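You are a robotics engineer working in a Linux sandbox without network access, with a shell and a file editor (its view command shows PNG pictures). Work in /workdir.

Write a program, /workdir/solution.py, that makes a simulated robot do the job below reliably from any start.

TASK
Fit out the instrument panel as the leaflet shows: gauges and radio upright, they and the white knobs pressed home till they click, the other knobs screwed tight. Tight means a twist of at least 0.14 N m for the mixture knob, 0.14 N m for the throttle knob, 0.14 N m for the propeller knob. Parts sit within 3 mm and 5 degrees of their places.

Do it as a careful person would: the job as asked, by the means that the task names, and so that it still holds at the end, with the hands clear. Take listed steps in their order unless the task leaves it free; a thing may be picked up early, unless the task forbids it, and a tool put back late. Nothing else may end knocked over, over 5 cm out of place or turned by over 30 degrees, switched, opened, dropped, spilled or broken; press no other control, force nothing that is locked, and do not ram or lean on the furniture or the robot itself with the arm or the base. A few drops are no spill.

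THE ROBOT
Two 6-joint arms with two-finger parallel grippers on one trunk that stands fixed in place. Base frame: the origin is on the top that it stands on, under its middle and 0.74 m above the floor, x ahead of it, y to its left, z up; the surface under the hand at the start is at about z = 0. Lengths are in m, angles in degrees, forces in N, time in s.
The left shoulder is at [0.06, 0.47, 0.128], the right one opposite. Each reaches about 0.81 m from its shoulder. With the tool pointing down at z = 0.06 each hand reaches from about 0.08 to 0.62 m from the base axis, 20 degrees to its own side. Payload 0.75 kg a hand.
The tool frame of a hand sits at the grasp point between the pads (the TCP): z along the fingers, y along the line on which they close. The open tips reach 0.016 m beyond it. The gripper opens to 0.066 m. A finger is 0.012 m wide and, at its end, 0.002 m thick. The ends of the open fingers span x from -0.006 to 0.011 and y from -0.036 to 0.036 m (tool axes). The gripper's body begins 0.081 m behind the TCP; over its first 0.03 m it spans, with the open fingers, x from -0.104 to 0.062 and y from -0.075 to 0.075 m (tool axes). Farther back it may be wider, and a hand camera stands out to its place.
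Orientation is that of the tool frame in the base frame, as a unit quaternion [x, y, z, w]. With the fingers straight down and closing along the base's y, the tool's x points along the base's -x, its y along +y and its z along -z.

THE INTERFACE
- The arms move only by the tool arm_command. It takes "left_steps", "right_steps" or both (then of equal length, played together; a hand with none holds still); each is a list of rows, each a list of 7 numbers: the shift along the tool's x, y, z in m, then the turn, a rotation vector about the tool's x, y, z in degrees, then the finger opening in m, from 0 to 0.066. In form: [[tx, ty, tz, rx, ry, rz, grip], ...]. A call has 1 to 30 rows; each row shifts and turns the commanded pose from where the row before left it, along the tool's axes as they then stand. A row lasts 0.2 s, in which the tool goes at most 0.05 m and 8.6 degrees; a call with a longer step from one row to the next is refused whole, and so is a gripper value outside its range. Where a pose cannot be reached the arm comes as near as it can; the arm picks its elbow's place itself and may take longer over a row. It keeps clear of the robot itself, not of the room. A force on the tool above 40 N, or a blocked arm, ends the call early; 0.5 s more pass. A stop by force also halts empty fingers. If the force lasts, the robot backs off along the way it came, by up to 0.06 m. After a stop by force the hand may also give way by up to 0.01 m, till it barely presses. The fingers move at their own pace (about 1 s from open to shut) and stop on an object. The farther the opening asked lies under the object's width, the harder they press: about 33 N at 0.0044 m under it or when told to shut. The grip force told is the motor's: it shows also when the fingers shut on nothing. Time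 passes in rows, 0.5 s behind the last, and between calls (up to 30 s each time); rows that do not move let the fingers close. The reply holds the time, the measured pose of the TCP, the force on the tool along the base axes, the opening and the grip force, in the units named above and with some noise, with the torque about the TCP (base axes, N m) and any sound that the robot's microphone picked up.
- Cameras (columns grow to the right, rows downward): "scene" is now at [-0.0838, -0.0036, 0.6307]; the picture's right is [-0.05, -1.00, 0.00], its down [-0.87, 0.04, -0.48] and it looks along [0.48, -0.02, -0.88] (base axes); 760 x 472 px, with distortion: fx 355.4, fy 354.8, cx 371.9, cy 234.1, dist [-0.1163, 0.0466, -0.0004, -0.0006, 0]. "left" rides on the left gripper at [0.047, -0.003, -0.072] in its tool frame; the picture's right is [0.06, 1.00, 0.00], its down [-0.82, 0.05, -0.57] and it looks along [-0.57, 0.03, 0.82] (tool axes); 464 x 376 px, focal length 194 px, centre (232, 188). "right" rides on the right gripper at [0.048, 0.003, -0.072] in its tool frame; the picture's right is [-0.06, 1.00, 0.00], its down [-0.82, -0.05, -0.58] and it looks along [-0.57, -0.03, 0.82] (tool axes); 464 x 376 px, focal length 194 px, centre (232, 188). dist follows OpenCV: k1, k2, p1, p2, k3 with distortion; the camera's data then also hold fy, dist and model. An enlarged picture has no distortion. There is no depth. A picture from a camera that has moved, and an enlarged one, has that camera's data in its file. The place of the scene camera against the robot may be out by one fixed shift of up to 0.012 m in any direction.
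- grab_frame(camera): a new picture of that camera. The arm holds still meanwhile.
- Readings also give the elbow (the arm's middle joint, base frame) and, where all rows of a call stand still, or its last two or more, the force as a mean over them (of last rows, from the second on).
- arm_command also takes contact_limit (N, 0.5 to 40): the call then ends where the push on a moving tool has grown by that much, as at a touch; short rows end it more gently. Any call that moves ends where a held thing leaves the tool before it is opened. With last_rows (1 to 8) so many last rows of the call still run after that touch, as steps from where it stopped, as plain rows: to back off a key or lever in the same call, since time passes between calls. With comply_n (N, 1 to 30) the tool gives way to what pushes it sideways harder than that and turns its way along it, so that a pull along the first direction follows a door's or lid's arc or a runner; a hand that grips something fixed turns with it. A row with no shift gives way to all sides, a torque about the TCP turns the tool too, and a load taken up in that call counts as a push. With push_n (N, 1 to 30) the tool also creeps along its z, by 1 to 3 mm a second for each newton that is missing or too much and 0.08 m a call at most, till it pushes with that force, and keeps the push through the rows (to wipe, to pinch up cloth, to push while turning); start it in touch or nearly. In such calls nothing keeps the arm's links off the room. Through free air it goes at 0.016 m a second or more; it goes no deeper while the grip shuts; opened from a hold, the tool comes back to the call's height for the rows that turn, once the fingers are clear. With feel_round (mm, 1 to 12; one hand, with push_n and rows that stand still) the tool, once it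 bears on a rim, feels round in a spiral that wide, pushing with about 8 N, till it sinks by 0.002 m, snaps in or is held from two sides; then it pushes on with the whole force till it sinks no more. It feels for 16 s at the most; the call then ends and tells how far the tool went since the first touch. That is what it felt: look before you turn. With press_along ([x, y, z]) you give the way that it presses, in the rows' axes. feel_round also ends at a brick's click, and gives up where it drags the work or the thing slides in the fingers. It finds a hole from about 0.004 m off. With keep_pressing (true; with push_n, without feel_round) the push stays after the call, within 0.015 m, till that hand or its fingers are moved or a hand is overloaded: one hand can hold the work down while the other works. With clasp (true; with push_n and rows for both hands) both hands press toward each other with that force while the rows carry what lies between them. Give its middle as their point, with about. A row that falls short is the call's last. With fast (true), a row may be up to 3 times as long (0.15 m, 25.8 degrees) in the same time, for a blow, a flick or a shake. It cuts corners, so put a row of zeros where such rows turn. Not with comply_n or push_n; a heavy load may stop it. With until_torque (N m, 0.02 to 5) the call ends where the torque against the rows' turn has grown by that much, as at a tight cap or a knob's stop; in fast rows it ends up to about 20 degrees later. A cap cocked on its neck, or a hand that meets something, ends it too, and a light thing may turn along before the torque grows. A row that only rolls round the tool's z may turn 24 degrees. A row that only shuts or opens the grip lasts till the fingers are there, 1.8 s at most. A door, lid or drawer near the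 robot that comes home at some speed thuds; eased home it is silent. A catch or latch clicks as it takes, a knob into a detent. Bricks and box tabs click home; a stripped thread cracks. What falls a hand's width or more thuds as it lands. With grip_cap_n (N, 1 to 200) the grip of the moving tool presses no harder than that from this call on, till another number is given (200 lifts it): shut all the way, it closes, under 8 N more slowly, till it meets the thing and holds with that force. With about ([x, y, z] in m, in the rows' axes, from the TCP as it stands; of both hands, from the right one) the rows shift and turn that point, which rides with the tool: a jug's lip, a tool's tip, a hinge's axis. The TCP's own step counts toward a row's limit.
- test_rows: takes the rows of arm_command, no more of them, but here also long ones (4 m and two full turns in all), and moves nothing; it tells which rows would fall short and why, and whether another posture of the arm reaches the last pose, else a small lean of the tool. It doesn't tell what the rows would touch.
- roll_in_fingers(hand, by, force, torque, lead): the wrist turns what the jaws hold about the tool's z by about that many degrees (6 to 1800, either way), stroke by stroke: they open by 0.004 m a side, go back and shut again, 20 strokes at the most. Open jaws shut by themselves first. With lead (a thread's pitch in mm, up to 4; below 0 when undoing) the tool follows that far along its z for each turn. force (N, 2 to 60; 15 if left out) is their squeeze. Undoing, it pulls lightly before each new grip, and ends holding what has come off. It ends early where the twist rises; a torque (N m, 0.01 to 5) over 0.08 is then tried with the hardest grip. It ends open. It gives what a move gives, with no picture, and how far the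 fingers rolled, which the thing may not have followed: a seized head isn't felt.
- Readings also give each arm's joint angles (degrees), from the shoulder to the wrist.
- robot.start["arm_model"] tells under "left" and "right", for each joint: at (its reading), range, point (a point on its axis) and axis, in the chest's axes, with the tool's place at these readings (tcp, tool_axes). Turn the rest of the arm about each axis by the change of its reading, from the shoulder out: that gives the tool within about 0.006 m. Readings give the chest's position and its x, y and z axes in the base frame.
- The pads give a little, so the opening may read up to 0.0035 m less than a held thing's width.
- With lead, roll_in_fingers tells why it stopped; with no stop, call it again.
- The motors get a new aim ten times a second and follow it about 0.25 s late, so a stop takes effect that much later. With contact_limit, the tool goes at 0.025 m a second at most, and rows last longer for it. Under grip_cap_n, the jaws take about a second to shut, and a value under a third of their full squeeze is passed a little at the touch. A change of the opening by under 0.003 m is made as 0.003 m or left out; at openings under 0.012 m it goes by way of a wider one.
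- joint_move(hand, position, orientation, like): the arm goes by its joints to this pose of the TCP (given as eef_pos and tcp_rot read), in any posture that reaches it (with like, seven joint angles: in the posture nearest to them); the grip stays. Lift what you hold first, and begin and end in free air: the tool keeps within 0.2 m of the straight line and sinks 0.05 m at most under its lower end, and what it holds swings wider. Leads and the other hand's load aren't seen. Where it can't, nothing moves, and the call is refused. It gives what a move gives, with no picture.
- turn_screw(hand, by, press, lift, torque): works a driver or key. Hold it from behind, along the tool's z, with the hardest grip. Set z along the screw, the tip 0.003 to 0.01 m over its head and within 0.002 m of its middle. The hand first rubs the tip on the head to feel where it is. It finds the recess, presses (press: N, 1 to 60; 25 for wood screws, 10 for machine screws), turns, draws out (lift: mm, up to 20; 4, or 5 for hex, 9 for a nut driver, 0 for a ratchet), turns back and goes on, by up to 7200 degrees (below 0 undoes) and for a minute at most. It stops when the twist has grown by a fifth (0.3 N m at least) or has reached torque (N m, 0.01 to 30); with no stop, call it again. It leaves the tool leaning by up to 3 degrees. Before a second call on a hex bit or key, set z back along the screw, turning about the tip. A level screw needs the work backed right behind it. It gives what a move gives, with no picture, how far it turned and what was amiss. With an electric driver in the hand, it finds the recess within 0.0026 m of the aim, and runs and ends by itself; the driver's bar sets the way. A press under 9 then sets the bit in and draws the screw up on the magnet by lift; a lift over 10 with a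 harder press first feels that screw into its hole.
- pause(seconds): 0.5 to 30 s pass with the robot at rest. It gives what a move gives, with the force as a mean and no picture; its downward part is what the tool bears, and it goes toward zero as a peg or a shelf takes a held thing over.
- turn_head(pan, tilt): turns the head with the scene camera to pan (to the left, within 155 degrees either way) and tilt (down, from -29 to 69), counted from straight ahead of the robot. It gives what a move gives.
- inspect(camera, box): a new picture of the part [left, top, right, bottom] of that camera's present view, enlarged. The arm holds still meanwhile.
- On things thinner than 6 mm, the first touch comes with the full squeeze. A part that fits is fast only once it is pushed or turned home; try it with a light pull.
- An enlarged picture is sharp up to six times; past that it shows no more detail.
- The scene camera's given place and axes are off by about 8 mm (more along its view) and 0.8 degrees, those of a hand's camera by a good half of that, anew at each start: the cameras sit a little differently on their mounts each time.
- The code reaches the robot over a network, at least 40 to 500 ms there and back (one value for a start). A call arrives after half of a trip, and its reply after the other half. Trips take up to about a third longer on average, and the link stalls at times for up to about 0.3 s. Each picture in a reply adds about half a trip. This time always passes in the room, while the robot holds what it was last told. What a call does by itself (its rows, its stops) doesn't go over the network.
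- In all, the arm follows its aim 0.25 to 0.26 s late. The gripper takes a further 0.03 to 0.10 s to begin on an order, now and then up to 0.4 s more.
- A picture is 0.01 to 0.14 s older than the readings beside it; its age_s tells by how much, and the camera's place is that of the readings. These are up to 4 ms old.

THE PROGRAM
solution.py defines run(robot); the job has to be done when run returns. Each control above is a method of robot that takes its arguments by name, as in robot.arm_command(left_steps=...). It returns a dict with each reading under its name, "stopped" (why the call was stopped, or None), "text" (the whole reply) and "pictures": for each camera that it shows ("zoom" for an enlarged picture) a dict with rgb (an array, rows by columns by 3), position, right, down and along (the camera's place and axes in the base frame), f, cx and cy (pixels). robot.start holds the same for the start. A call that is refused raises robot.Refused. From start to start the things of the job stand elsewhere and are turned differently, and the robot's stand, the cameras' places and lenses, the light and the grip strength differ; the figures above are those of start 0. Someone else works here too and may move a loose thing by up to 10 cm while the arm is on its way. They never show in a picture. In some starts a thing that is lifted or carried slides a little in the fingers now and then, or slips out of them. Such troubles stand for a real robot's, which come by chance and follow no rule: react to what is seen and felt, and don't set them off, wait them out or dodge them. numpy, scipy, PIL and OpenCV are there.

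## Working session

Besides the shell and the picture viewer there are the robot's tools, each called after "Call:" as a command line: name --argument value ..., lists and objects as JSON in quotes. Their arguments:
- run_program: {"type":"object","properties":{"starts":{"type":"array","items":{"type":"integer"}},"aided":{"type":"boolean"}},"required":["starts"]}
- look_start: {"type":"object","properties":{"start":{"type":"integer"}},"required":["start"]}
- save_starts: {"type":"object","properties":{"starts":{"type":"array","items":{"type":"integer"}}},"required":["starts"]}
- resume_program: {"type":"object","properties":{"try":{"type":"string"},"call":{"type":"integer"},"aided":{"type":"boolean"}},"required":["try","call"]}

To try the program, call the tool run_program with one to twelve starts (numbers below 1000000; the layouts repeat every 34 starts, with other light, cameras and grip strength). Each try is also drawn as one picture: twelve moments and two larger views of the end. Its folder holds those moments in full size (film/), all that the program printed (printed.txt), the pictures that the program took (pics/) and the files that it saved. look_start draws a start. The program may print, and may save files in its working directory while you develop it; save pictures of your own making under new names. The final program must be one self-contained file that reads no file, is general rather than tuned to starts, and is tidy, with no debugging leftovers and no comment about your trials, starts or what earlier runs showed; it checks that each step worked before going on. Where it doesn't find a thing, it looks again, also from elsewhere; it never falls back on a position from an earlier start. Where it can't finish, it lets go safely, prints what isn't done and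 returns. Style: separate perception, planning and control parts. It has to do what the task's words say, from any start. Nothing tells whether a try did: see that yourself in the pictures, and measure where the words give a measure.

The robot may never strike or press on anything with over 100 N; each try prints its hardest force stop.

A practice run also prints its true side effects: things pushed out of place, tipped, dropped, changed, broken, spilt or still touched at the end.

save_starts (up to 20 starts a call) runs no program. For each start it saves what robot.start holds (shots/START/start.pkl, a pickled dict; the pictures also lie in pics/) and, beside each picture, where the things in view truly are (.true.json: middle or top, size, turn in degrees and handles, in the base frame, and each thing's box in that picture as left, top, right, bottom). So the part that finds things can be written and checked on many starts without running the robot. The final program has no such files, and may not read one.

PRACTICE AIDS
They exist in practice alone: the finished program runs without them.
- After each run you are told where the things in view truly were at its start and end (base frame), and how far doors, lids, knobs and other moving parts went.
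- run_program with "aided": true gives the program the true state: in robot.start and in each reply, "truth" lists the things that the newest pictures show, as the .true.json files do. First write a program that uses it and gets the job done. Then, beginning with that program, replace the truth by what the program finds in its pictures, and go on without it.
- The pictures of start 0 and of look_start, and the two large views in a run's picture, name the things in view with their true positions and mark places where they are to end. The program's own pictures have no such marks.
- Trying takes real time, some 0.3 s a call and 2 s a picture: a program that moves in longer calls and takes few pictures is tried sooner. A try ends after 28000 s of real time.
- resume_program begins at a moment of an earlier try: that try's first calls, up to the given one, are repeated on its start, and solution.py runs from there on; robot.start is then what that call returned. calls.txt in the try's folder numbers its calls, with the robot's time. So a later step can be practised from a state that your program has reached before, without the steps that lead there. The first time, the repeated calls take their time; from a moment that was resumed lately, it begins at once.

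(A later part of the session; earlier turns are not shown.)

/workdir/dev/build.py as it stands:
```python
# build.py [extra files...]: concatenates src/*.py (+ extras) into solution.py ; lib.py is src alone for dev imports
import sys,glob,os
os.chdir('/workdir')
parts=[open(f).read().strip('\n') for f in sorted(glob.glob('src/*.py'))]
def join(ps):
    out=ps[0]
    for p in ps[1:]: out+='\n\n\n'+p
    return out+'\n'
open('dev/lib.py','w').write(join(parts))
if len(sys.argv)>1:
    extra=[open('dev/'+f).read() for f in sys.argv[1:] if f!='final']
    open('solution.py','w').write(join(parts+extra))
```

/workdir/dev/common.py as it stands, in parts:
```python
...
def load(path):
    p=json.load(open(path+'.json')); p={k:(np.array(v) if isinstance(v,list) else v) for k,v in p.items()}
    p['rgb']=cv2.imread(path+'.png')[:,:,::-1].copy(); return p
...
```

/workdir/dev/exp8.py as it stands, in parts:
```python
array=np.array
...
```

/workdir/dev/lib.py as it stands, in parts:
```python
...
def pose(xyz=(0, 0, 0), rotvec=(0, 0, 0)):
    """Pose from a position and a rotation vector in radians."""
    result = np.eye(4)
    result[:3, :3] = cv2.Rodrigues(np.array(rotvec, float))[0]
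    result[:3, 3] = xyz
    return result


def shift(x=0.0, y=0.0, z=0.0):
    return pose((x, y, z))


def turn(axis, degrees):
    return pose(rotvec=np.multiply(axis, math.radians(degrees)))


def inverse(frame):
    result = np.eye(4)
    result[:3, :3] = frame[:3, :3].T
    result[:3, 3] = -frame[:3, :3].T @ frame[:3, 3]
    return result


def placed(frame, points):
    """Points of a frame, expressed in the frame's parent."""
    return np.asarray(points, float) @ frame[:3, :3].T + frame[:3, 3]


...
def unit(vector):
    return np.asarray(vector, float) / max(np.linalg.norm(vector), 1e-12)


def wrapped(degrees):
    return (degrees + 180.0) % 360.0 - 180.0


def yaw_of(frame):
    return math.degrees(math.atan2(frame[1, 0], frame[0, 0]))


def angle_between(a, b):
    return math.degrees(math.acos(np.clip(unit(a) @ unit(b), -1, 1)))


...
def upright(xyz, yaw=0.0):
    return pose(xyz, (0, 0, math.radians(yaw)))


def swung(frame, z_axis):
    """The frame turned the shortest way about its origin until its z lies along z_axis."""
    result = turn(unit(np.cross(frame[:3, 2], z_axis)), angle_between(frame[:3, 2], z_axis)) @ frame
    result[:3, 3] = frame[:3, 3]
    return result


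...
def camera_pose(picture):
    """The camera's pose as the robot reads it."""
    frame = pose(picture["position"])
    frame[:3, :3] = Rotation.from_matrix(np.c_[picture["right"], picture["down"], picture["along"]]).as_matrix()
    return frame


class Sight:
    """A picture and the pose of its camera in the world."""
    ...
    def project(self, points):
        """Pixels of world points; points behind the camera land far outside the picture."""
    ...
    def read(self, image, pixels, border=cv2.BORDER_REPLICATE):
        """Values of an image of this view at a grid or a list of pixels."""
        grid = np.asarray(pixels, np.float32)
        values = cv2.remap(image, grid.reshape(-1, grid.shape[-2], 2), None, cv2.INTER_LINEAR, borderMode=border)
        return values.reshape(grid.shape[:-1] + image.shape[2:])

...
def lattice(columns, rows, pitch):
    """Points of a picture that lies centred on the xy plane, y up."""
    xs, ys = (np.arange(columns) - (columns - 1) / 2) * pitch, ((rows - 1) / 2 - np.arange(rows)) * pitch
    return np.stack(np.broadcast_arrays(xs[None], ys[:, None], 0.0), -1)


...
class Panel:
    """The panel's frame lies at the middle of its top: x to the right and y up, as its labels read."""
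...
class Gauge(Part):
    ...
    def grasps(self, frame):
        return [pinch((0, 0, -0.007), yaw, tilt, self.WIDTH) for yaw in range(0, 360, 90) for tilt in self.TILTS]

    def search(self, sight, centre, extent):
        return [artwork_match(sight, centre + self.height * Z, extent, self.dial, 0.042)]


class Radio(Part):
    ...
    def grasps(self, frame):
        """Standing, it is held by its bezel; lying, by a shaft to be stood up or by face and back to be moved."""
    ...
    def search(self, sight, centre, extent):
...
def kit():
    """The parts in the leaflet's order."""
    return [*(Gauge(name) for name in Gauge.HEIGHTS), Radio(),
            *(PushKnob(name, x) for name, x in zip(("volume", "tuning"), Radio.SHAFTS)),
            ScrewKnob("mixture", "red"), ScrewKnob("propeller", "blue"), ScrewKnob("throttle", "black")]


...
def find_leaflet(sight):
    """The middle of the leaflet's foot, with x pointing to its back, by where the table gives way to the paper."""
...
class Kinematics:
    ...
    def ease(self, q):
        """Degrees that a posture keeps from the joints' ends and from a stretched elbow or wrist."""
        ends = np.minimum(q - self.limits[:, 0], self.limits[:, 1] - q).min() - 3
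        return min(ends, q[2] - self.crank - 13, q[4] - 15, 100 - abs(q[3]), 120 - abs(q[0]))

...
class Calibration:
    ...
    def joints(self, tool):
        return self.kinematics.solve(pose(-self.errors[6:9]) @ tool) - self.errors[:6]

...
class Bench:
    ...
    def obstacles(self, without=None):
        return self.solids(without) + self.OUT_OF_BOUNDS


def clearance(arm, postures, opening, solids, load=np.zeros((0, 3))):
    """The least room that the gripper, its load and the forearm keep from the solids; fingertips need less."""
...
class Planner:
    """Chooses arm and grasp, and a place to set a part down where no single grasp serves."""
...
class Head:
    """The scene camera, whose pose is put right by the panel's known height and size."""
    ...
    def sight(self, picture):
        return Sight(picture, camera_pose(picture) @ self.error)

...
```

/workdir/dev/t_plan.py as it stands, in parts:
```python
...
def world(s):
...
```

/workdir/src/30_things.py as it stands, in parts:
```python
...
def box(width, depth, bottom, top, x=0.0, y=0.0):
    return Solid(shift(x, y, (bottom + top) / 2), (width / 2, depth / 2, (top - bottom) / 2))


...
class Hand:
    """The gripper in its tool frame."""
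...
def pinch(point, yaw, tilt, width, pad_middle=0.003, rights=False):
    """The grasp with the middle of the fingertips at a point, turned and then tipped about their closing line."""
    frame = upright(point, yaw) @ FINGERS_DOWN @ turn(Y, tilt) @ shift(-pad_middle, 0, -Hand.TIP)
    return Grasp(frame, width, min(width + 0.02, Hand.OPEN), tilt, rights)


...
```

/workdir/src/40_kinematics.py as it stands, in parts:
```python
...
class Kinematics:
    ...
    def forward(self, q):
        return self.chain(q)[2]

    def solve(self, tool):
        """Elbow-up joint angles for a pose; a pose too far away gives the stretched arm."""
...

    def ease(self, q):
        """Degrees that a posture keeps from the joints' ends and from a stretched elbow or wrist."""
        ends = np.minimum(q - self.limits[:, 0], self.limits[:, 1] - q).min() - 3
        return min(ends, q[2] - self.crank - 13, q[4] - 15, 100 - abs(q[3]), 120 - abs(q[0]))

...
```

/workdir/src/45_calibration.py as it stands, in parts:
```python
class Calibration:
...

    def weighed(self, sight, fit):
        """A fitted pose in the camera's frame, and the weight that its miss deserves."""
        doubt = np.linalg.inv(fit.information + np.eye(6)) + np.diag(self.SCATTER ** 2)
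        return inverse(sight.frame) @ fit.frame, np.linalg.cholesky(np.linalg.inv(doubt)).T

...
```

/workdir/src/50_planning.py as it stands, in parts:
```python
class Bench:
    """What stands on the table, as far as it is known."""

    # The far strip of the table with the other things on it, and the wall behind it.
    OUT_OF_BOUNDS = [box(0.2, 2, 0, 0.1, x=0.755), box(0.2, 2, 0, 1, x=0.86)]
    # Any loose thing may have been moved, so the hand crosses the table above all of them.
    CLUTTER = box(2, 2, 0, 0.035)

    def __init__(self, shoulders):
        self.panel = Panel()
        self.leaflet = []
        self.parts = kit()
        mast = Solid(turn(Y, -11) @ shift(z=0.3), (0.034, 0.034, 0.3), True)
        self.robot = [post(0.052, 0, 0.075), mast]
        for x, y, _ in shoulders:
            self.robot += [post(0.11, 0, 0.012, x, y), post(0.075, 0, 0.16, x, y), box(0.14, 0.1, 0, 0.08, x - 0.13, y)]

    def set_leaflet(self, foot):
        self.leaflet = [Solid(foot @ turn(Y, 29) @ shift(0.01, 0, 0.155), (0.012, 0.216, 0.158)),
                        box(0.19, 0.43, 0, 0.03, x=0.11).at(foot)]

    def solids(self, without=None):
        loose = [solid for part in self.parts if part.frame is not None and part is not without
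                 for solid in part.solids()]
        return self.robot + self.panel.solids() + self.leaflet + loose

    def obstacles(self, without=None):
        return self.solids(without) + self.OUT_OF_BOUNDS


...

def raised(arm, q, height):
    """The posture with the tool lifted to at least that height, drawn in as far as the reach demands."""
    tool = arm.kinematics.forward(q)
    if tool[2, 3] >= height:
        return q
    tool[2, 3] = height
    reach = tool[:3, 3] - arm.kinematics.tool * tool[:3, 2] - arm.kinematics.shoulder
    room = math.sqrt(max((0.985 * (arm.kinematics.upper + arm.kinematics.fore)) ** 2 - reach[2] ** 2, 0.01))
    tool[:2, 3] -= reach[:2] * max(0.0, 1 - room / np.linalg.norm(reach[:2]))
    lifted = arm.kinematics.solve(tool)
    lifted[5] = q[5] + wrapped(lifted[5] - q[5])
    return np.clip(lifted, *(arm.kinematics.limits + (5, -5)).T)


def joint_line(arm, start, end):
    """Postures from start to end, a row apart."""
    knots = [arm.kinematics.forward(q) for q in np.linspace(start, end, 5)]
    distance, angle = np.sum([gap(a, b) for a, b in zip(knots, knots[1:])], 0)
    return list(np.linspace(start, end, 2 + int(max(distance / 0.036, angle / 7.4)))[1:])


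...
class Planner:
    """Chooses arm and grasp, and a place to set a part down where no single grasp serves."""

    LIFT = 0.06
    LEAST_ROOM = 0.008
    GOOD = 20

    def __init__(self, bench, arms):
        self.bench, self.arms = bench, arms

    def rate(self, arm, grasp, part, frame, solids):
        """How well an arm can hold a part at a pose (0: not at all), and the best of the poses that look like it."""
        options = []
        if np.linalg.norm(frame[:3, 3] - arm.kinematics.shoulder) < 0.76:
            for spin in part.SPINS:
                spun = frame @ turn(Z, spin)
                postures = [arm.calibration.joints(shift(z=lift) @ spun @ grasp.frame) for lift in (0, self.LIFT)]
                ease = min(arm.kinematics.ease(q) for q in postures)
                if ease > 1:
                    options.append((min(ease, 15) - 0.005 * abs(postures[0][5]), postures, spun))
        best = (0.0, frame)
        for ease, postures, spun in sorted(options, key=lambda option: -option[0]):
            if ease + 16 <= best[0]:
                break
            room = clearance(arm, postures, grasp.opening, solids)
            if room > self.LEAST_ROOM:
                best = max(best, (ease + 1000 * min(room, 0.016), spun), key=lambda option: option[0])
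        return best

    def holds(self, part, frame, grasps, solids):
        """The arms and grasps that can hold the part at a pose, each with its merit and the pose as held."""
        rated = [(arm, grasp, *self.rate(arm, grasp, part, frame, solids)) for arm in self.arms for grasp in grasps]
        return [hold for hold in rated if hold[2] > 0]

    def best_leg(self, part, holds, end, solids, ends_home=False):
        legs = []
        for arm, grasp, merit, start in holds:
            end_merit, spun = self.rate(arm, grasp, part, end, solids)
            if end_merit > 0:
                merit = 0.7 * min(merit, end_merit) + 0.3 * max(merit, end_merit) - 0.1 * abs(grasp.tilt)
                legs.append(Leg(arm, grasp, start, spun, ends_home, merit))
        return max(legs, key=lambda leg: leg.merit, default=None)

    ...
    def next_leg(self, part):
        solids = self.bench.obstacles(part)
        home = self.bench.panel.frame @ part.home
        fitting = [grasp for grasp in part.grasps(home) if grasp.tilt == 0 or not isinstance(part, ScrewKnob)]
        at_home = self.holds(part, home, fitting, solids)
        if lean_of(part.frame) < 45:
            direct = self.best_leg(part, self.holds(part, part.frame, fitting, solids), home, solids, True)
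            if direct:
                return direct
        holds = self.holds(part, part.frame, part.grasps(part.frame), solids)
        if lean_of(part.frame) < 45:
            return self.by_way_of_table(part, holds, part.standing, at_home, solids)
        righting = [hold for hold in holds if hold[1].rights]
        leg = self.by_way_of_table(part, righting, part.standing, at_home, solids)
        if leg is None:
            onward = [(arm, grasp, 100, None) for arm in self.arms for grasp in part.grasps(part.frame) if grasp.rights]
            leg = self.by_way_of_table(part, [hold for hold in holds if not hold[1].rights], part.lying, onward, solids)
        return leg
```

```bash
cd /workdir/dev; python3 build.py; cat > t_none.py <<'E'
from t_plan import *
for s,name in [(0,'turn'),(5,'climb'),(3,'volume'),(9,'volume'),(26,'volume'),(12,'tuning'),(9,'mixture'),(15,'mixture')]:
    arms,B=world(s); pl=Planner(B,arms)
    p=[q for q in B.parts if q.name.startswith(name)][0]
    for q in B.parts[:B.parts.index(p)]: q.frame=B.panel.frame@q.home
    sol=B.obstacles(p)
    print(s,name,p.frame[:3,3],round(yaw_of(p.frame)),'panel',B.panel.frame[:2,3],'onpanel',placed(inverse(B.panel.frame),p.frame[:3,3]),'leaf',B.leaflet[0].frame[:3,3])
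    res=[]
    for arm in arms:
        for g in p.grasps(p.frame):
            for sp in p.SPINS:
                T=p.frame@turn(Z,sp)@g.frame
                qs=[arm.calibration.joints(shift(z=l)@T) for l in (0,.06)]
                e=[arm.kinematics.ease(q) for q in qs]
                if e[0]>1:
                    rooms=[clearance(arm,qs,g.opening,[x]) for x in sol]
                    res.append((round(min(rooms),4),int(np.argmin(rooms)),len(B.robot),arm.hand,g.tilt,round(yaw_of(T)),np.round(e),round(clearance(arm,qs[:1],g.opening,sol),4)))
    res.sort(key=lambda r:-r[0])
    for r in res[:5]: print('    ',r)
E
python3 t_none.py
```

```text
0 turn [ 0.454 -0.014  0.036] 75 panel [ 0.3075 -0.0495] onpanel [-0.0355  0.1465 -0.015 ] leaf [ 0.614  -0.0094  0.1307]
     (np.float64(0.0047), 8, 8, 'left', -12, 165, array([  1., -13.]), np.float64(0.0047))
     (np.float64(0.0047), 8, 8, 'right', -12, 165, array([  7., -13.]), np.float64(0.0047))
     (np.float64(0.0029), 8, 8, 'left', 12, -15, array([  7., -13.]), np.float64(0.0029))
     (np.float64(0.0029), 8, 8, 'right', 12, -15, array([ 10., -13.]), np.float64(0.0029))
     (np.float64(-0.0), 8, 8, 'left', -24, 165, array([19., 21.]), np.float64(-0.0))
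5 climb [0.594 0.328 0.03 ] -17 panel [0.2805 0.0555] onpanel [-0.2725  0.3135 -0.021 ] leaf [0.6249 0.0522 0.1307]
     (np.float64(-0.0058), 13, 8, 'left', -12, 163, array([30., 34.]), np.float64(-0.0058))
     (np.float64(-0.0071), 13, 8, 'left', -24, 163, array([24., 33.]), np.float64(-0.0071))
     (np.float64(-0.0137), 34, 8, 'left', 0, 73, array([21., 22.]), np.float64(-0.0137))
     (np.float64(-0.0151), 13, 8, 'left', 12, 73, array([21., 22.]), np.float64(-0.0151))
     (np.float64(-0.0154), 34, 8, 'left', 0, -107, array([21., 22.]), np.float64(-0.0154))
3 volume [ 0.139  -0.318   0.0145] 0 panel [ 0.2745 -0.1605] onpanel [ 0.1575 -0.1355 -0.0365] leaf [ 0.6119 -0.0338  0.1307]
     (np.float64(0.0071), 8, 8, 'right', 35, -30, array([22., 22.]), np.float64(0.0071))
     (np.float64(0.0051), 8, 8, 'right', 0, -150, array([21., 28.]), np.float64(0.0051))
     (np.float64(0.0023), 8, 8, 'right', 0, 0, array([21., 28.]), np.float64(0.0023))
     (np.float64(0.0019), 8, 8, 'right', -24, 150, array([24., 30.]), np.float64(0.0019))
     (np.float64(0.0016), 8, 8, 'right', 0, 180, array([21., 28.]), np.float64(0.0016))
9 volume [ 0.036  -0.354   0.0145] 0 panel [ 0.2715 -0.0555] onpanel [ 0.2985 -0.2355 -0.0365] leaf [ 0.6469 -0.031   0.1307]
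     (np.float64(0.0059), 5, 8, 'right', 35, -90, array([24., 24.]), np.float64(0.0059))
     (np.float64(0.0051), 5, 8, 'right', 24, -90, array([23., 23.]), np.float64(0.0051))
     (np.float64(0.0045), 5, 8, 'right', 35, -60, array([9., 9.]), np.float64(0.0045))
     (np.float64(0.0032), 5, 8, 'right', 24, -60, array([11., 11.]), np.float64(0.0032))
     (np.float64(0.0016), 5, 8, 'right', 35, -120, array([29., 33.]), np.float64(0.0016))
26 volume [ 0.462  -0.028   0.0145] 0 panel [ 0.3045 -0.0465] onpanel [-0.0185  0.1575 -0.0365] leaf [ 0.6299 -0.0514  0.1307]
     (np.float64(0.0044), 8, 8, 'right', -12, -60, array([ 9., -4.]), np.float64(0.0044))
     (np.float64(0.0037), 19, 8, 'right', 24, 120, array([12., 11.]), np.float64(0.0037))
     (np.float64(0.0037), 19, 8, 'right', -24, -60, array([12., 11.]), np.float64(0.0037))
     (np.float64(0.0033), 8, 8, 'right', 12, 120, array([ 9., -4.]), np.float64(0.0033))
     (np.float64(0.0004), 8, 8, 'right', 12, 0, array([15., 15.]), np.float64(0.0004))
12 tuning [0.429  0.013  0.0145] 0 panel [0.3045 0.0615] onpanel [ 0.0549  0.1218 -0.0365] leaf [0.642  0.0238 0.1307]
     (np.float64(-0.0064), 19, 8, 'left', 0, 0, array([  8., -13.]), np.float64(-0.0064))
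     (np.float64(-0.0084), 8, 8, 'left', 0, 180, array([  8., -13.]), np.float64(-0.0084))
     (np.float64(-0.0133), 20, 8, 'left', 12, 0, array([18., 20.]), np.float64(-0.0133))
     (np.float64(-0.0133), 20, 8, 'right', 12, 0, array([11.,  3.]), np.float64(-0.0133))
     (np.float64(-0.0135), 8, 8, 'left', -12, 180, array([18., 20.]), np.float64(-0.0135))
9 mixture [ 0.083 -0.028  0.02 ] 0 panel [ 0.2715 -0.0555] onpanel [-0.0275 -0.1885 -0.031 ] leaf [ 0.6469 -0.031   0.1307]
     (np.float64(0.0002), 32, 8, 'left', 12, 150, array([26., 30.]), np.float64(0.0002))
     (np.float64(0.0002), 32, 8, 'right', 12, 150, array([38., 38.]), np.float64(0.0002))
     (np.float64(-0.0003), 1, 8, 'left', 0, 180, array([32., 33.]), np.float64(-0.0003))
     (np.float64(-0.0003), 1, 8, 'right', 0, 180, array([33., 33.]), np.float64(-0.0003))
     (np.float64(-0.0006), 1, 8, 'left', 0, 150, array([32., 33.]), np.float64(-0.0006))
15 mixture [0.458 0.043 0.02 ] 0 panel [0.2955 0.0555] onpanel [ 0.0125  0.1625 -0.031 ] leaf [ 0.6349 -0.0388  0.1307]
     (np.float64(0.0177), 8, 8, 'left', 0, 180, array([10., -4.]), np.float64(0.0177))
     (np.float64(0.0177), 8, 8, 'left', 0, 0, array([10., -4.]), np.float64(0.0177))
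     (np.float64(0.0056), 8, 8, 'left', 12, 0, array([19., 22.]), np.float64(0.0056))
     (np.float64(0.0055), 8, 8, 'left', -12, 60, array([14., 12.]), np.float64(0.0055))
     (np.float64(0.0055), 17, 8, 'left', 24, -120, array([16., 18.]), np.float64(0.0055))
```

View /workdir/start0/pics/000_scene.png

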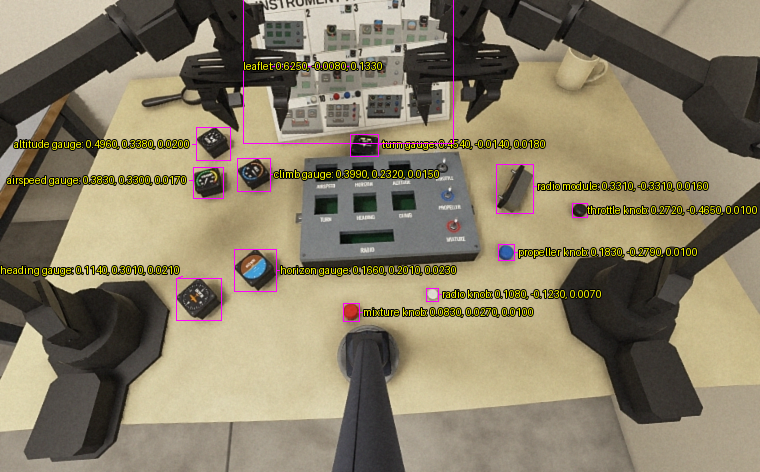

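```bash
cd /workdir/dev; cat > t_list.py <<'E'
from rl import *
import json
for s in range(34):
    T={}
    for f in glob.glob(f'/workdir/shots/{s}/pics/*.true.json'):
        j=json.load(open(f)); j=j if isinstance(j,list) else j['things']
        for t in j: T[(t['name'],tuple(t['centre']))]=t
    o=[(t['name'],t['centre'],t['size'],round(t['yaw'])) for t in T.values() if not any(k in t['name'] for k in('gauge','knob','radio'))]
    far=[(t['name'][:5],t['centre'][:2]) for t in T.values() if any(k in t['name'] for k in('gauge','knob','radio')) and t['centre'][0]>0.52]
    print(s,len(T),o,far)
E
python3 t_list.py; python3 -c "
import pickle;P=pickle.load(open('panels.pkl','rb'));print(type(P),list(P.items())[:2])"
```

```text
0 13 [('leaflet', [0.625, -0.008, 0.133], [0.42, 0.193, 0.265], -83)] []
1 14 [('magnifying glass', [0.69, 0.38, 0.009], [0.19, 0.083, 0.018], -78), ('leaflet', [0.626, -0.233, 0.133], [0.42, 0.193, 0.265], -95)] []
2 13 [('leaflet', [0.64, 0.184, 0.133], [0.42, 0.193, 0.265], -98)] [('altit', [0.536, 0.513]), ('radio', [0.534, -0.082])]
3 13 [('leaflet', [0.623, -0.034, 0.133], [0.42, 0.193, 0.265], -91)] []
4 13 [('leaflet', [0.633, -0.001, 0.133], [0.42, 0.193, 0.265], -83)] [('turn ', [0.545, 0.312])]
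5 14 [('leaflet', [0.636, 0.053, 0.133], [0.42, 0.193, 0.265], -86), ('mug', [0.69, -0.51, 0.048], [0.116, 0.078, 0.095], -110)] [('climb', [0.594, 0.328])]
6 13 [('leaflet', [0.606, 0.041, 0.133], [0.42, 0.193, 0.265], -92)] [('radio', [0.551, -0.294])]
7 13 [('leaflet', [0.6, -0.12, 0.133], [0.42, 0.193, 0.265], -91)] []
8 14 [('magnifying glass', [0.69, 0.48, 0.009], [0.19, 0.083, 0.018], -78), ('leaflet', [0.632, -0.059, 0.133], [0.42, 0.193, 0.265], -92)] []
9 13 [('leaflet', [0.658, -0.031, 0.133], [0.42, 0.193, 0.265], -90)] []
10 13 [('leaflet', [0.616, 0.025, 0.133], [0.42, 0.193, 0.265], -84)] []
11 13 [('leaflet', [0.637, 0.002, 0.133], [0.42, 0.193, 0.265], -95)] []
12 13 [('leaflet', [0.653, 0.025, 0.133], [0.42, 0.193, 0.265], -84)] [('climb', [0.528, 0.393])]
13 13 [('leaflet', [0.62, 0.128, 0.133], [0.42, 0.193, 0.265], -95)] []
14 13 [('leaflet', [0.633, -0.001, 0.133], [0.42, 0.193, 0.265], -82)] [('altit', [0.577, 0.277])]
15 13 [('leaflet', [0.646, -0.038, 0.133], [0.42, 0.193, 0.265], -86)] []
16 13 [('leaflet', [0.612, -0.056, 0.133], [0.42, 0.193, 0.265], -101)] [('altit', [0.567, 0.347])]
17 12 [('mug', [0.69, -0.41, 0.048], [0.116, 0.078, 0.095], -110)] []
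18 13 [('leaflet', [0.647, -0.209, 0.133], [0.42, 0.193, 0.265], -88)] []
19 13 [('leaflet', [0.628, -0.154, 0.133], [0.42, 0.193, 0.265], -91)] [('horiz', [0.531, 0.132])]
20 13 [('leaflet', [0.645, -0.053, 0.133], [0.42, 0.193, 0.265], -84)] [('radio', [0.572, -0.389])]
21 13 [('leaflet', [0.583, -0.144, 0.133], [0.42, 0.193, 0.265], -83)] []
22 13 [('leaflet', [0.648, 0.224, 0.133], [0.42, 0.193, 0.265], -92)] []
23 13 [('leaflet', [0.627, 0.068, 0.133], [0.42, 0.193, 0.265], -90)] []
24 13 [('leaflet', [0.609, -0.026, 0.133], [0.42, 0.193, 0.265], -91)] [('turn ', [0.534, 0.317])]
25 13 [('leaflet', [0.639, 0.042, 0.133], [0.42, 0.193, 0.265], -92)] []
26 13 [('leaflet', [0.641, -0.052, 0.133], [0.42, 0.193, 0.265], -93)] [('horiz', [0.57, 0.268]), ('throt', [0.553, -0.313])]
27 13 [('magnifying glass', [0.69, 0.38, 0.009], [0.19, 0.083, 0.018], -78)] []
28 13 [('leaflet', [0.637, 0.007, 0.133], [0.42, 0.193, 0.265], -83)] []
29 13 [('leaflet', [0.58, -0.075, 0.133], [0.42, 0.193, 0.265], -89)] []
30 13 [('leaflet', [0.636, 0.076, 0.133], [0.42, 0.193, 0.265], -92)] []
31 13 [('leaflet', [0.587, -0.198, 0.133], [0.42, 0.193, 0.265], -87)] []
32 13 [('leaflet', [0.634, 0.047, 0.133], [0.42, 0.193, 0.265], -94)] []
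33 13 [('leaflet', [0.634, -0.006, 0.133], [0.42, 0.193, 0.265], -87)] [('altit', [0.575, 0.379])]
<class 'dict'> [(0, array([[ 0.00691214,  0.9999527 , -0.00684181,  0.30788341],
       [-0.99996116,  0.00694929,  0.00542052, -0.05075586],
       [ 0.00546781,  0.00680408,  0.9999619 ,  0.0547981 ],
       [ 0.        ,  0.        ,  0.        ,  1.        ]])), (1, array([[ 0.0020825 ,  0.99999404,  0.00275332,  0.28125437],
       [-0.99999251,  0.0020735 ,  0.00326873, -0.14721572],
       [ 0.003263  , -0.00276011,  0.99999087,  0.06302951],
       [ 0.        ,  0.        ,  0.        ,  1.        ]]))]
```

```bash
cd /workdir/dev; cat > mkworld.py <<'E'
# true-ish panel pose per start: scene picture, corrected by the gauges' truth
from rl import *
import json
PAN=pickle.load(open('panels.pkl','rb')); out={}
for s in range(34):
    st=pickle.load(open(f'/workdir/shots/{s}/start.pkl','rb')); T={}
    for f in glob.glob(f'/workdir/shots/{s}/pics/*.true.json'):
        j=json.load(open(f)); j=j if isinstance(j,list) else j['things']
        for t in j: T[(t['name'],tuple(t['centre']))]=t
    T=list(T.values()); pic=st['pictures']['scene']; S=Sight(pic,camera_pose(pic)); P3=[];PX=[]
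    for t in T:
        if 'gauge' in t['name']:
            g=Gauge(t['name'].split()[0]); c=np.r_[t['centre'][:2],0.]
            sc,f=g.search(S,c,(0.06,0.06))[0]
            if sc>0.6: P3.append(np.r_[c[:2],g.height]); PX.append(S.project(f[:3,3]))
        elif t['name'].split()[0] in('mixture','propeller','throttle'):
            g=[k for k in kit() if k.name==t['name']][0]; c=np.r_[t['centre'][:2],0.]
            m=g.search(S,c,(0.06,0.06))
            if m and m[0][0]>0.5: P3.append(np.r_[c[:2],g.height]); PX.append(S.project(m[0][1][:3,3]))
    P3=np.array(P3);PX=np.array(PX); F0=S.frame.copy(); pan=PAN[s]; pp=lattice(3,3,0.1).reshape(-1,3); ppx=S.project(placed(pan,pp))
    def res(v):
        S.frame=F0@pose(v[:3],v[3:6]); P=upright((v[6],v[7],Panel.HEIGHT),v[8])
        return np.r_[(S.project(P3)-PX).ravel(),(S.project(placed(P,pp))-ppx).ravel(),v[:3]/0.012,v[3:6]/0.014]
    r=least_squares(res,np.r_[np.zeros(6),pan[:2,3],yaw_of(pan)],loss='soft_l1'); v=r.x
    P=upright((v[6],v[7],Panel.HEIGHT),v[8]); out[s]=(P,T)
    print(s,len(P3),v[6:].round(4),(P[:2,3]-pan[:2,3]).round(4),np.abs(r.fun).max().round(1))
pickle.dump(out,open('worlds.pkl','wb'))
E
python3 mkworld.py
```

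```text
0 9 [  0.2907  -0.0504 -89.9428] [-0.0172  0.0004] 1.2
1 9 [  0.291   -0.1506 -89.985 ] [ 0.0097 -0.0033] 1.1
2 9 [  0.291    0.1505 -89.9662] [ 0.0156 -0.0043] 2.0
3 9 [  0.2901  -0.1503 -90.0815] [0.0162 0.0106] 1.2
4 9 [  0.2891   0.0498 -90.2155] [-0.0069  0.0093] 1.4
5 9 [  0.2904   0.0495 -90.0221] [ 0.0065 -0.0062] 0.9
6 9 [  0.2902  -0.0009 -90.1002] [-0.0035 -0.0106] 1.0
7 9 [  0.2908  -0.0501 -89.9661] [0.0011 0.014 ] 0.9
8 9 [  0.2906  -0.05   -90.0305] [0.0028 0.0035] 0.7
9 9 [  0.2908  -0.0496 -89.887 ] [0.0204 0.0057] 1.4
10 8 [  0.2905  -0.     -90.0329] [0.0024 0.0015] 0.7
11 9 [  0.29     0.0504 -90.0934] [ 0.001  -0.0082] 0.9
12 9 [  0.2908   0.0503 -89.9202] [ 0.0083 -0.0075] 2.0
13 9 [  0.2908   0.0504 -90.0004] [-0.0079  0.0126] 0.9
14 9 [  0.29     0.0496 -90.1512] [-0.0175 -0.0147] 1.1
15 9 [  0.2895   0.0502 -90.1308] [-0.0059 -0.006 ] 1.0
16 8 [  0.2908   0.0505 -89.8686] [-0.0057 -0.001 ] 1.0
17 8 [  0.2904   0.1508 -90.0224] [-0.0111  0.0112] 1.3
18 9 [  0.2909  -0.1499 -89.9984] [-0.0003 -0.0148] 0.9
19 9 [  0.291   -0.1502 -89.9717] [0.0017 0.0057] 1.2
20 8 [  0.2916  -0.1525 -89.8498] [0.0036 0.0133] 1.0
21 9 [  0.2403  -0.0502 -89.9606] [-0.0082  0.0049] 0.9
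22 9 [  0.2906   0.1502 -89.9762] [ 0.002  -0.0087] 1.3
23 9 [  0.2907   0.0492 -90.007 ] [-0.0036  0.0141] 0.7
24 9 [  0.2909   0.0506 -89.9515] [-0.0034 -0.0155] 1.0
25 9 [  0.2905  -0.0502 -90.0924] [ 0.0136 -0.0003] 1.5
26 9 [  0.2915  -0.0508 -89.8874] [-0.0104 -0.0044] 0.9
27 9 [  0.2903  -0.1499 -90.0591] [-0.0054 -0.0078] 1.2
28 9 [  0.2903   0.0496 -90.0587] [0.0147 0.0006] 1.7
29 9 [  0.241   -0.0006 -89.9004] [ 0.0026 -0.0031] 1.6
30 9 [  0.29    -0.05   -90.0976] [-0.0149  0.0036] 2.1
31 9 [  0.2904  -0.1498 -90.0613] [0.01   0.0047] 0.9
32 9 [  0.2901  -0.0504 -90.0356] [-0.016  -0.0027] 1.2
33 9 [  0.2903   0.0502 -90.0574] [ 0.0063 -0.0103] 1.2
```

```bash
cd /workdir; python3 - <<'E'
import re
def sub(f,a,b,n=1):
    s=open(f).read(); assert a in s,(f,a); open(f,'w').write(s.replace(a,b) if n==0 else s.replace(a,b,n))
sub('src/40_kinematics.py','''    def ease(self, q):''','''    def within_reach(self, tool):
        """The pose, leant about the TCP as far as is needed to keep the elbow bent."""
        outward = tool[:3, 3] - self.shoulder
        length, limit = np.linalg.norm(outward), 0.988 * (self.upper + self.fore)
        allowed = np.clip((length ** 2 + self.tool ** 2 - limit ** 2) / (2 * length * self.tool), -1, 1)
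        excess = max(0.0, angle_between(tool[:3, 2], outward) - math.degrees(math.acos(allowed)))
        return swung(tool, turn(unit(np.cross(tool[:3, 2], outward)), excess)[:3, :3] @ tool[:3, 2])

    def ease(self, q):''')
sub('src/45_calibration.py','''    def weighed(''','''    def lifted(self, tool, height):
        """The pose so much higher, or as like it as the reach allows."""
        return self.tool(self.kinematics.solve(self.kinematics.within_reach(
            self.kinematics.forward(np.zeros(6)) @ np.eye(4))))

    def weighed(''')
s=open('src/45_calibration.py').read()
i=s.index('    def lifted'); j=s.index('    def weighed')
s=s[:i]+'''    def lifted(self, tool, height):
        """The pose so much higher, leant if the reach demands it."""
        foot = pose(self.errors[6:9])
        return foot @ self.kinematics.within_reach(inverse(foot) @ shift(z=height) @ tool)

'''+s[j:]
open('src/45_calibration.py','w').write(s)
s=open('src/50_planning.py').read()
i=s.index('def raised'); j=s.index('def joint_line')
s=s[:i]+'''def raised(arm, q, height):
    """The posture with the tool lifted to at least that height."""
    tool = arm.calibration.tool(q)
    if tool[2, 3] >= height:
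        return q
    lifted = arm.calibration.joints(arm.calibration.lifted(tool, height - tool[2, 3]))
    lifted[5] = q[5] + wrapped(lifted[5] - q[5])
    return np.clip(lifted, *(arm.kinematics.limits + (5, -5)).T)


'''+s[j:]
open('src/50_planning.py','w').write(s)
f='src/50_planning.py'
sub(f,'box(0.2, 2, 0, 0.1, x=0.755)','box(0.2, 2, 0, 0.1, x=0.77)')
sub(f,'LEAST_ROOM = 0.008','LEAST_ROOM = 0.003')
sub(f,'def rate(self, arm, grasp, part, frame, solids):','def rate(self, arm, grasp, part, frame, solids, straight=0.0):')
sub(f,'''"""How well an arm can hold a part at a pose (0: not at all), and the best of the poses that look like it."""''','''"""How well an arm can hold a part at a pose (0: not at all), and the best of the poses that look like it.

        Up to the straight height above that pose the hand must not lean.
        """''')
sub(f,'''                postures = [arm.calibration.joints(shift(z=lift) @ spun @ grasp.frame) for lift in (0, self.LIFT)]
''','''                tool = spun @ grasp.frame
                postures = [arm.calibration.joints(stop) for stop in
                            (tool, shift(z=straight) @ tool, arm.calibration.lifted(tool, self.LIFT))]
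''')
sub(f,'def holds(self, part, frame, grasps, solids):','def holds(self, part, frame, grasps, solids, straight=0.0):')
sub(f,'*self.rate(arm, grasp, part, frame, solids)) for arm in self.arms for grasp in grasps]','*self.rate(arm, grasp, part, frame, solids, straight))\n                 for arm in self.arms for grasp in grasps]')
sub(f,'end_merit, spun = self.rate(arm, grasp, part, end, solids)','end_merit, spun = self.rate(arm, grasp, part, end, solids, (part.entry + 0.008) * ends_home)')
sub(f,'at_home = self.holds(part, home, fitting, solids)','at_home = self.holds(part, home, fitting, solids, part.entry + 0.008)')
sub('src/30_things.py','min(width + 0.02, Hand.OPEN)','min(width + 0.014, Hand.OPEN)')
s=open('dev/t_plan.py').read()
i=s.index("    for f in glob"); j=s.index("    W=[")
s=s[:i]+'''    B.panel.frame,T=WORLDS[s]; h=Head(None); h.whole=h.sight(st['pictures']['scene'])
    lf=[t for t in T if t['name']=='leaflet']
    B.set_leaflet(upright((*lf[0]['centre'][:2],0),lf[0]['yaw']+90)@shift(-0.095) if lf else find_leaflet(h.whole)[1])
'''+s[j:]
s=s.replace("PAN=pickle.load(open('panels.pkl','rb'))","WORLDS=pickle.load(open('worlds.pkl','rb'))")
open('dev/t_plan.py','w').write(s)
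E
cd dev; python3 build.py; (python3 t_plan.py $(seq 0 2 33) > ../tmp/p0.txt 2>&1 &) ; python3 t_plan.py $(seq 1 2 33) > ../tmp/p1.txt 2>&1; sleep 10; cat ../tmp/p0.txt ../tmp/p1.txt | sort -n
```

```text
0 airs:l0(27) hori:l-12(25) alti:l24(23) turn:l-12(16) head:l0(26) clim:l12(23) radi:r40(20)r0(26) volu:r12(27) tuni:r0(29) mixt:r12(20)r0(24) prop:r0(30) thro:r0(30) 4
1 airs:l-12(25) hori:l24(13) alti:l0(30)r-24(19) turn:r0(27) head:l-24(23) clim:l0(30)r35(20) radi:r32(23)r0(26) volu:r0(28) tuni:r-12(26) mixt:r0(30) prop:r12(22)r0(25) thro:r0(30) 7
2 airs:l0(27) hori:l0(27) alti:l0(27) turn:l0(27) head:l0(27) clim:l0(26) radi:r32(27)r35(18) volu:r-24(25)l-24(21) tuni:r35(24) mixt:r0(30) prop:l0(23) thro:l-12(20)l0(27) 5
3 airs:l-12(25) hori:r12(19) alti:l0(30)r-24(22) turn:l0(26) head:l-24(23) clim:l0(30)r35(18) radi:r0(30)r32(27)r0(26) volu:r0(25) tuni:r0(29) mixt:r0(30) prop:r0(30) thro:r0(30) 10
4 airs:l0(27) hori:l0(27) alti:l0(27) turn:l0(27) head:l0(27) clim:l0(27) radi:r40(25)r-12(24) volu:r35(24) tuni:r0(28) mixt:r0(30) prop:r0(30) thro:r0(30) 3
5 airs:l-24(21) hori:l0(27) alti:l0(27) turn:l0(27) head:l0(27) clim:NONE radi:r32(27)r-12(24) volu:r35(24) tuni:r12(26) mixt:r0(30) prop:r0(30) thro:r0(30) 3
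6 airs:l0(27) hori:l0(27) alti:l12(24) turn:l0(27) head:l0(27) clim:l0(26) radi:r32(27)r0(24) volu:r12(27) tuni:r0(27) mixt:r0(30) prop:r0(26) thro:r0(30) 3
7 airs:l0(27) hori:l12(24) alti:l24(22) turn:l0(27) head:l0(26) clim:l12(23) radi:l40(21)r0(26) volu:r0(28) tuni:r0(29) mixt:r0(30) prop:r0(30) thro:r0(30) 3
8 airs:l12(22) hori:l-12(25) alti:l35(10) turn:l0(27) head:l0(25) clim:l12(23) radi:r40(26)r12(23) volu:r0(29) tuni:r0(29) mixt:r0(30) prop:r0(30) thro:r0(30) 3
9 airs:l0(27) hori:l-12(25) alti:r-12(25) turn:l0(27) head:l0(27) clim:l12(23) radi:r40(26)r0(23) volu:r24(19) tuni:r0(29) mixt:l12(21)r0(26) prop:r0(30) thro:r0(30) 4
10 airs:l0(26) hori:l0(26) alti:l0(24)l12(24) turn:l0(27) head:l0(27) clim:l0(26) radi:r48(17)r0(26) volu:r12(27) tuni:r0(29) mixt:r0(30) prop:r0(30) thro:r0(30) 4
11 airs:l0(27) hori:l0(27) alti:l0(27) turn:l0(27) head:l0(27) clim:l12(24) radi:r32(27)r-12(24) volu:r35(24) tuni:r0(28) mixt:r0(30) prop:r0(30) thro:r0(26) 3
12 airs:l0(27) hori:l0(27) alti:l0(27) turn:l0(27) head:l-12(25) clim:l0(27) radi:r48(23)r-12(24) volu:r35(24) tuni:l0(15) mixt:r0(30) prop:r0(30) thro:r0(30) 3
13 airs:l0(27) hori:l0(27) alti:l0(27) turn:l0(27) head:l0(27) clim:l0(27) radi:r32(27)r24(21) volu:r35(24) tuni:l-12(26) mixt:r0(30) prop:r0(30) thro:r0(30) 3
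14 airs:l0(27) hori:l0(26) alti:l12(23)l0(27) turn:l0(27) head:l0(27) clim:l0(27) radi:r48(19)r-12(25) volu:l0(28) tuni:r0(29) mixt:r0(30) prop:r0(30) thro:r0(30) 4
15 airs:l0(27) hori:l0(27) alti:l0(27) turn:l0(27) head:l0(27) clim:l0(27) radi:r40(20)r-12(24) volu:r35(24) tuni:r0(29) mixt:l0(20) prop:r0(30) thro:r0(30) 3
16 airs:l0(27) hori:l0(27) alti:l0(27) turn:l0(27) head:l0(27) clim:l0(27) radi:r32(26)r-12(24) volu:r35(24) tuni:r0(29) mixt:r0(30) prop:r0(30) thro:r0(30) 2
17 airs:l0(27) hori:? alti:l0(27) turn:l0(27) head:l0(27) clim:l0(27) radi:r32(27)l-24(20) volu:r0(30)l-24(23) tuni:r35(24) mixt:r0(30) prop:r0(23) thro:l0(23) 4
18 airs:l-12(25) hori:l35(20) alti:r-12(25) turn:l0(26) head:r0(27) clim:l0(30)r35(18) radi:r0(30)r40(20)r0(26) volu:r0(29) tuni:r0(29) mixt:r0(30) prop:r0(30) thro:r0(30) 8
19 airs:l-12(25) hori:l12(29)l35(21) alti:r12(25) turn:l0(27) head:l-24(23) clim:l0(30)r-24(20) radi:NONE volu:r0(29) tuni:r0(28) mixt:r0(30) prop:r24(28)r0(28) thro:r0(30) 5
20 airs:l12(24) hori:r-12(23) alti:r0(27) turn:l0(26) head:l-24(23) clim:r0(27) radi:r32(27)r0(26) volu:r24(26) tuni:r0(29) mixt:r0(30) prop:r0(30) thro:r0(30) 3
21 airs:l0(27) hori:l0(27) alti:l-24(23) turn:l0(27) head:l0(27) clim:r12(25) radi:r40(24)r0(26) volu:r0(29) tuni:r0(29) mixt:r0(24) prop:r0(30) thro:r0(30) 3
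22 airs:l0(25) hori:l0(27) alti:l0(25) turn:l0(27) head:l0(27) clim:l0(27) radi:r32(27)l35(19) volu:l35(16) tuni:r35(24) mixt:r0(24) prop:l0(23) thro:l0(26) 3
23 airs:l0(27) hori:l0(27) alti:l0(27) turn:l0(27) head:l0(27) clim:l0(27) radi:r48(18)r-12(24) volu:r-24(24) tuni:r0(29) mixt:r0(30) prop:r0(30) thro:r0(30) 3
24 airs:l0(27) hori:l0(27) alti:l0(27) turn:l0(27) head:l0(27) clim:l0(27) radi:r40(26)r-12(24) volu:r35(24) tuni:r0(29) mixt:r0(30) prop:r0(30) thro:r0(30) 3
25 airs:r24(12) hori:l-12(25) alti:l24(23) turn:l0(27) head:l0(27) clim:l12(23) radi:r32(27)r12(23) volu:r0(29) tuni:r0(29) mixt:r0(30) prop:r0(23) thro:r0(30) 3
26 airs:l0(27) hori:l-12(25) alti:l24(23) turn:l0(27) head:l0(27) clim:l12(23) radi:r48(25)r12(23) volu:r12(22) tuni:r0(28) mixt:r0(30) prop:r0(30) thro:r-24(28)r0(29) 3
27 airs:l-12(25) hori:r24(18) alti:l-12(29)r-24(19) turn:l0(25) head:l-24(17) clim:r0(27) radi:r40(25)r0(26) volu:r0(29) tuni:r0(29) mixt:r0(24) prop:r0(30) thro:r24(28)r0(23) 6
28 airs:l0(27) hori:l0(27) alti:l0(27) turn:l0(27) head:l0(27) clim:l0(27) radi:r32(22)r-12(24) volu:r-24(22) tuni:r0(29) mixt:r0(30) prop:r0(30) thro:r0(30) 3
29 airs:l12(23) hori:l0(27) alti:l-12(21) turn:l0(27) head:l0(27) clim:l0(27) radi:r32(19)r0(26) volu:r12(27) tuni:r0(29) mixt:r0(30) prop:r0(30) thro:r12(29)r0(30) 4
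30 airs:l0(27) hori:l-12(25) alti:l24(22) turn:l0(27) head:l0(27) clim:l-12(17) radi:r0(30)r32(21)r0(26) volu:r0(28) tuni:r12(27) mixt:r0(29) prop:r0(28) thro:r0(30) 4
31 airs:l-12(25) hori:r12(25) alti:r-24(23) turn:l0(26) head:l-24(23) clim:r0(26) radi:r32(27)r0(26) volu:r12(24) tuni:r0(29) mixt:r0(30) prop:r24(28)r0(30) thro:r0(30) 3
32 airs:l0(27) hori:l-12(25) alti:l24(21) turn:l0(27) head:l0(26) clim:r-12(25) radi:r32(18)r0(26) volu:r0(28) tuni:r0(28) mixt:r0(30) prop:r0(30) thro:r0(30) 4
33 airs:l0(27) hori:l0(27) alti:l0(27) turn:l0(27) head:l0(26) clim:l0(27) radi:r32(20)r-12(24) volu:r-24(20) tuni:r0(29) mixt:r0(30) prop:r0(30) thro:r0(30) 3
```

```bash
cd /workdir/dev; cat > t_none.py <<'E'
from t_plan import *
for a in sys.argv[1:]:
    s,name=a.split(':'); s=int(s)
    arms,B=world(s); pl=Planner(B,arms)
    p=[q for q in B.parts if q.name.startswith(name)][0]
    for q in B.parts[:B.parts.index(p)]: q.frame=B.panel.frame@q.home
    sol=B.obstacles(p)
    print(s,name,p.frame[:3,3],round(yaw_of(p.frame)),'panel',B.panel.frame[:2,3],'onpanel',placed(inverse(B.panel.frame),p.frame[:3,3]),'leaf',B.leaflet[0].frame[:3,3])
    res=[]
    for arm in arms:
        for g in p.grasps(p.frame):
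            for sp in p.SPINS:
                T=p.frame@turn(Z,sp)@g.frame
                qs=[arm.calibration.joints(arm.calibration.lifted(T,l) if l else T) for l in (0,.06)]
                e=[arm.kinematics.ease(q) for q in qs]
                if e[0]>-10:
                    rooms=[clearance(arm,qs,g.opening,[x]) for x in sol]; o=np.argsort(rooms)[:2]
                    res.append((round(float(min(rooms)),4),o,round(float(rooms[o[1]]),4),arm.hand,g.rights,g.tilt,round(yaw_of(T)),np.round(e)))
    res.sort(key=lambda r:-r[0])
    for r in res[:7]: print('    ',r)
E
python3 t_none.py 5:climb 19:radio; python3 - <<'E'
import cv2,numpy as np
a=cv2.imread('/workdir/shots/5/pics/000_scene.png');b=cv2.imread('/workdir/shots/19/pics/000_scene.png')
cv2.imwrite('/workdir/tmp/m.png',np.vstack([a[:380],b[:380]]))
E
```

```text
5 climb [0.594 0.328 0.03 ] -17 panel [0.2904 0.0495] onpanel [-0.2786  0.3035 -0.021 ] leaf [0.6249 0.0522 0.1307]
     (0.0014, array([13,  0]), 0.03, 'left', False, 35, -17, array([-1., -3.]))
     (-0.0034, array([34, 13]), 0.0117, 'left', False, 12, -107, array([20., 20.]))
     (-0.0035, array([13, 34]), -0.0017, 'left', False, -12, 73, array([20., 21.]))
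     (-0.0047, array([13, 34]), -0.0004, 'left', False, 0, -107, array([21., 22.]))
     (-0.0052, array([13, 14]), 0.0291, 'left', False, 24, -17, array([-4., -5.]))
     (-0.0058, array([13, 14]), 0.0273, 'left', False, -12, 163, array([30., 34.]))
     (-0.0071, array([13, 14]), 0.0289, 'left', False, -24, 163, array([24., 33.]))
19 radio [ 0.4607 -0.1555  0.018 ] 102 panel [ 0.291  -0.1502] onpanel [ 0.0054  0.1698 -0.033 ] leaf [ 0.6169 -0.1538  0.1307]
     (-0.0053, array([19, 20]), -0.0053, 'right', False, 0, -78, array([39., 43.]))
     (-0.0053, array([19, 20]), -0.0045, 'right', False, 0, 102, array([39., 43.]))
     (-0.0055, array([ 8, 19]), -0.0041, 'right', False, -12, -76, array([33., 42.]))
     (-0.0055, array([ 8, 19]), -0.0041, 'right', False, -12, 100, array([35., 39.]))
     (-0.0061, array([ 8, 19]), -0.004, 'right', False, 12, 104, array([32., 42.]))
     (-0.0063, array([ 8, 19]), -0.0022, 'right', False, 12, -80, array([34., 38.]))
     (-0.0083, array([ 8, 19]), -0.0025, 'right', False, -24, -74, array([29., 38.]))
```

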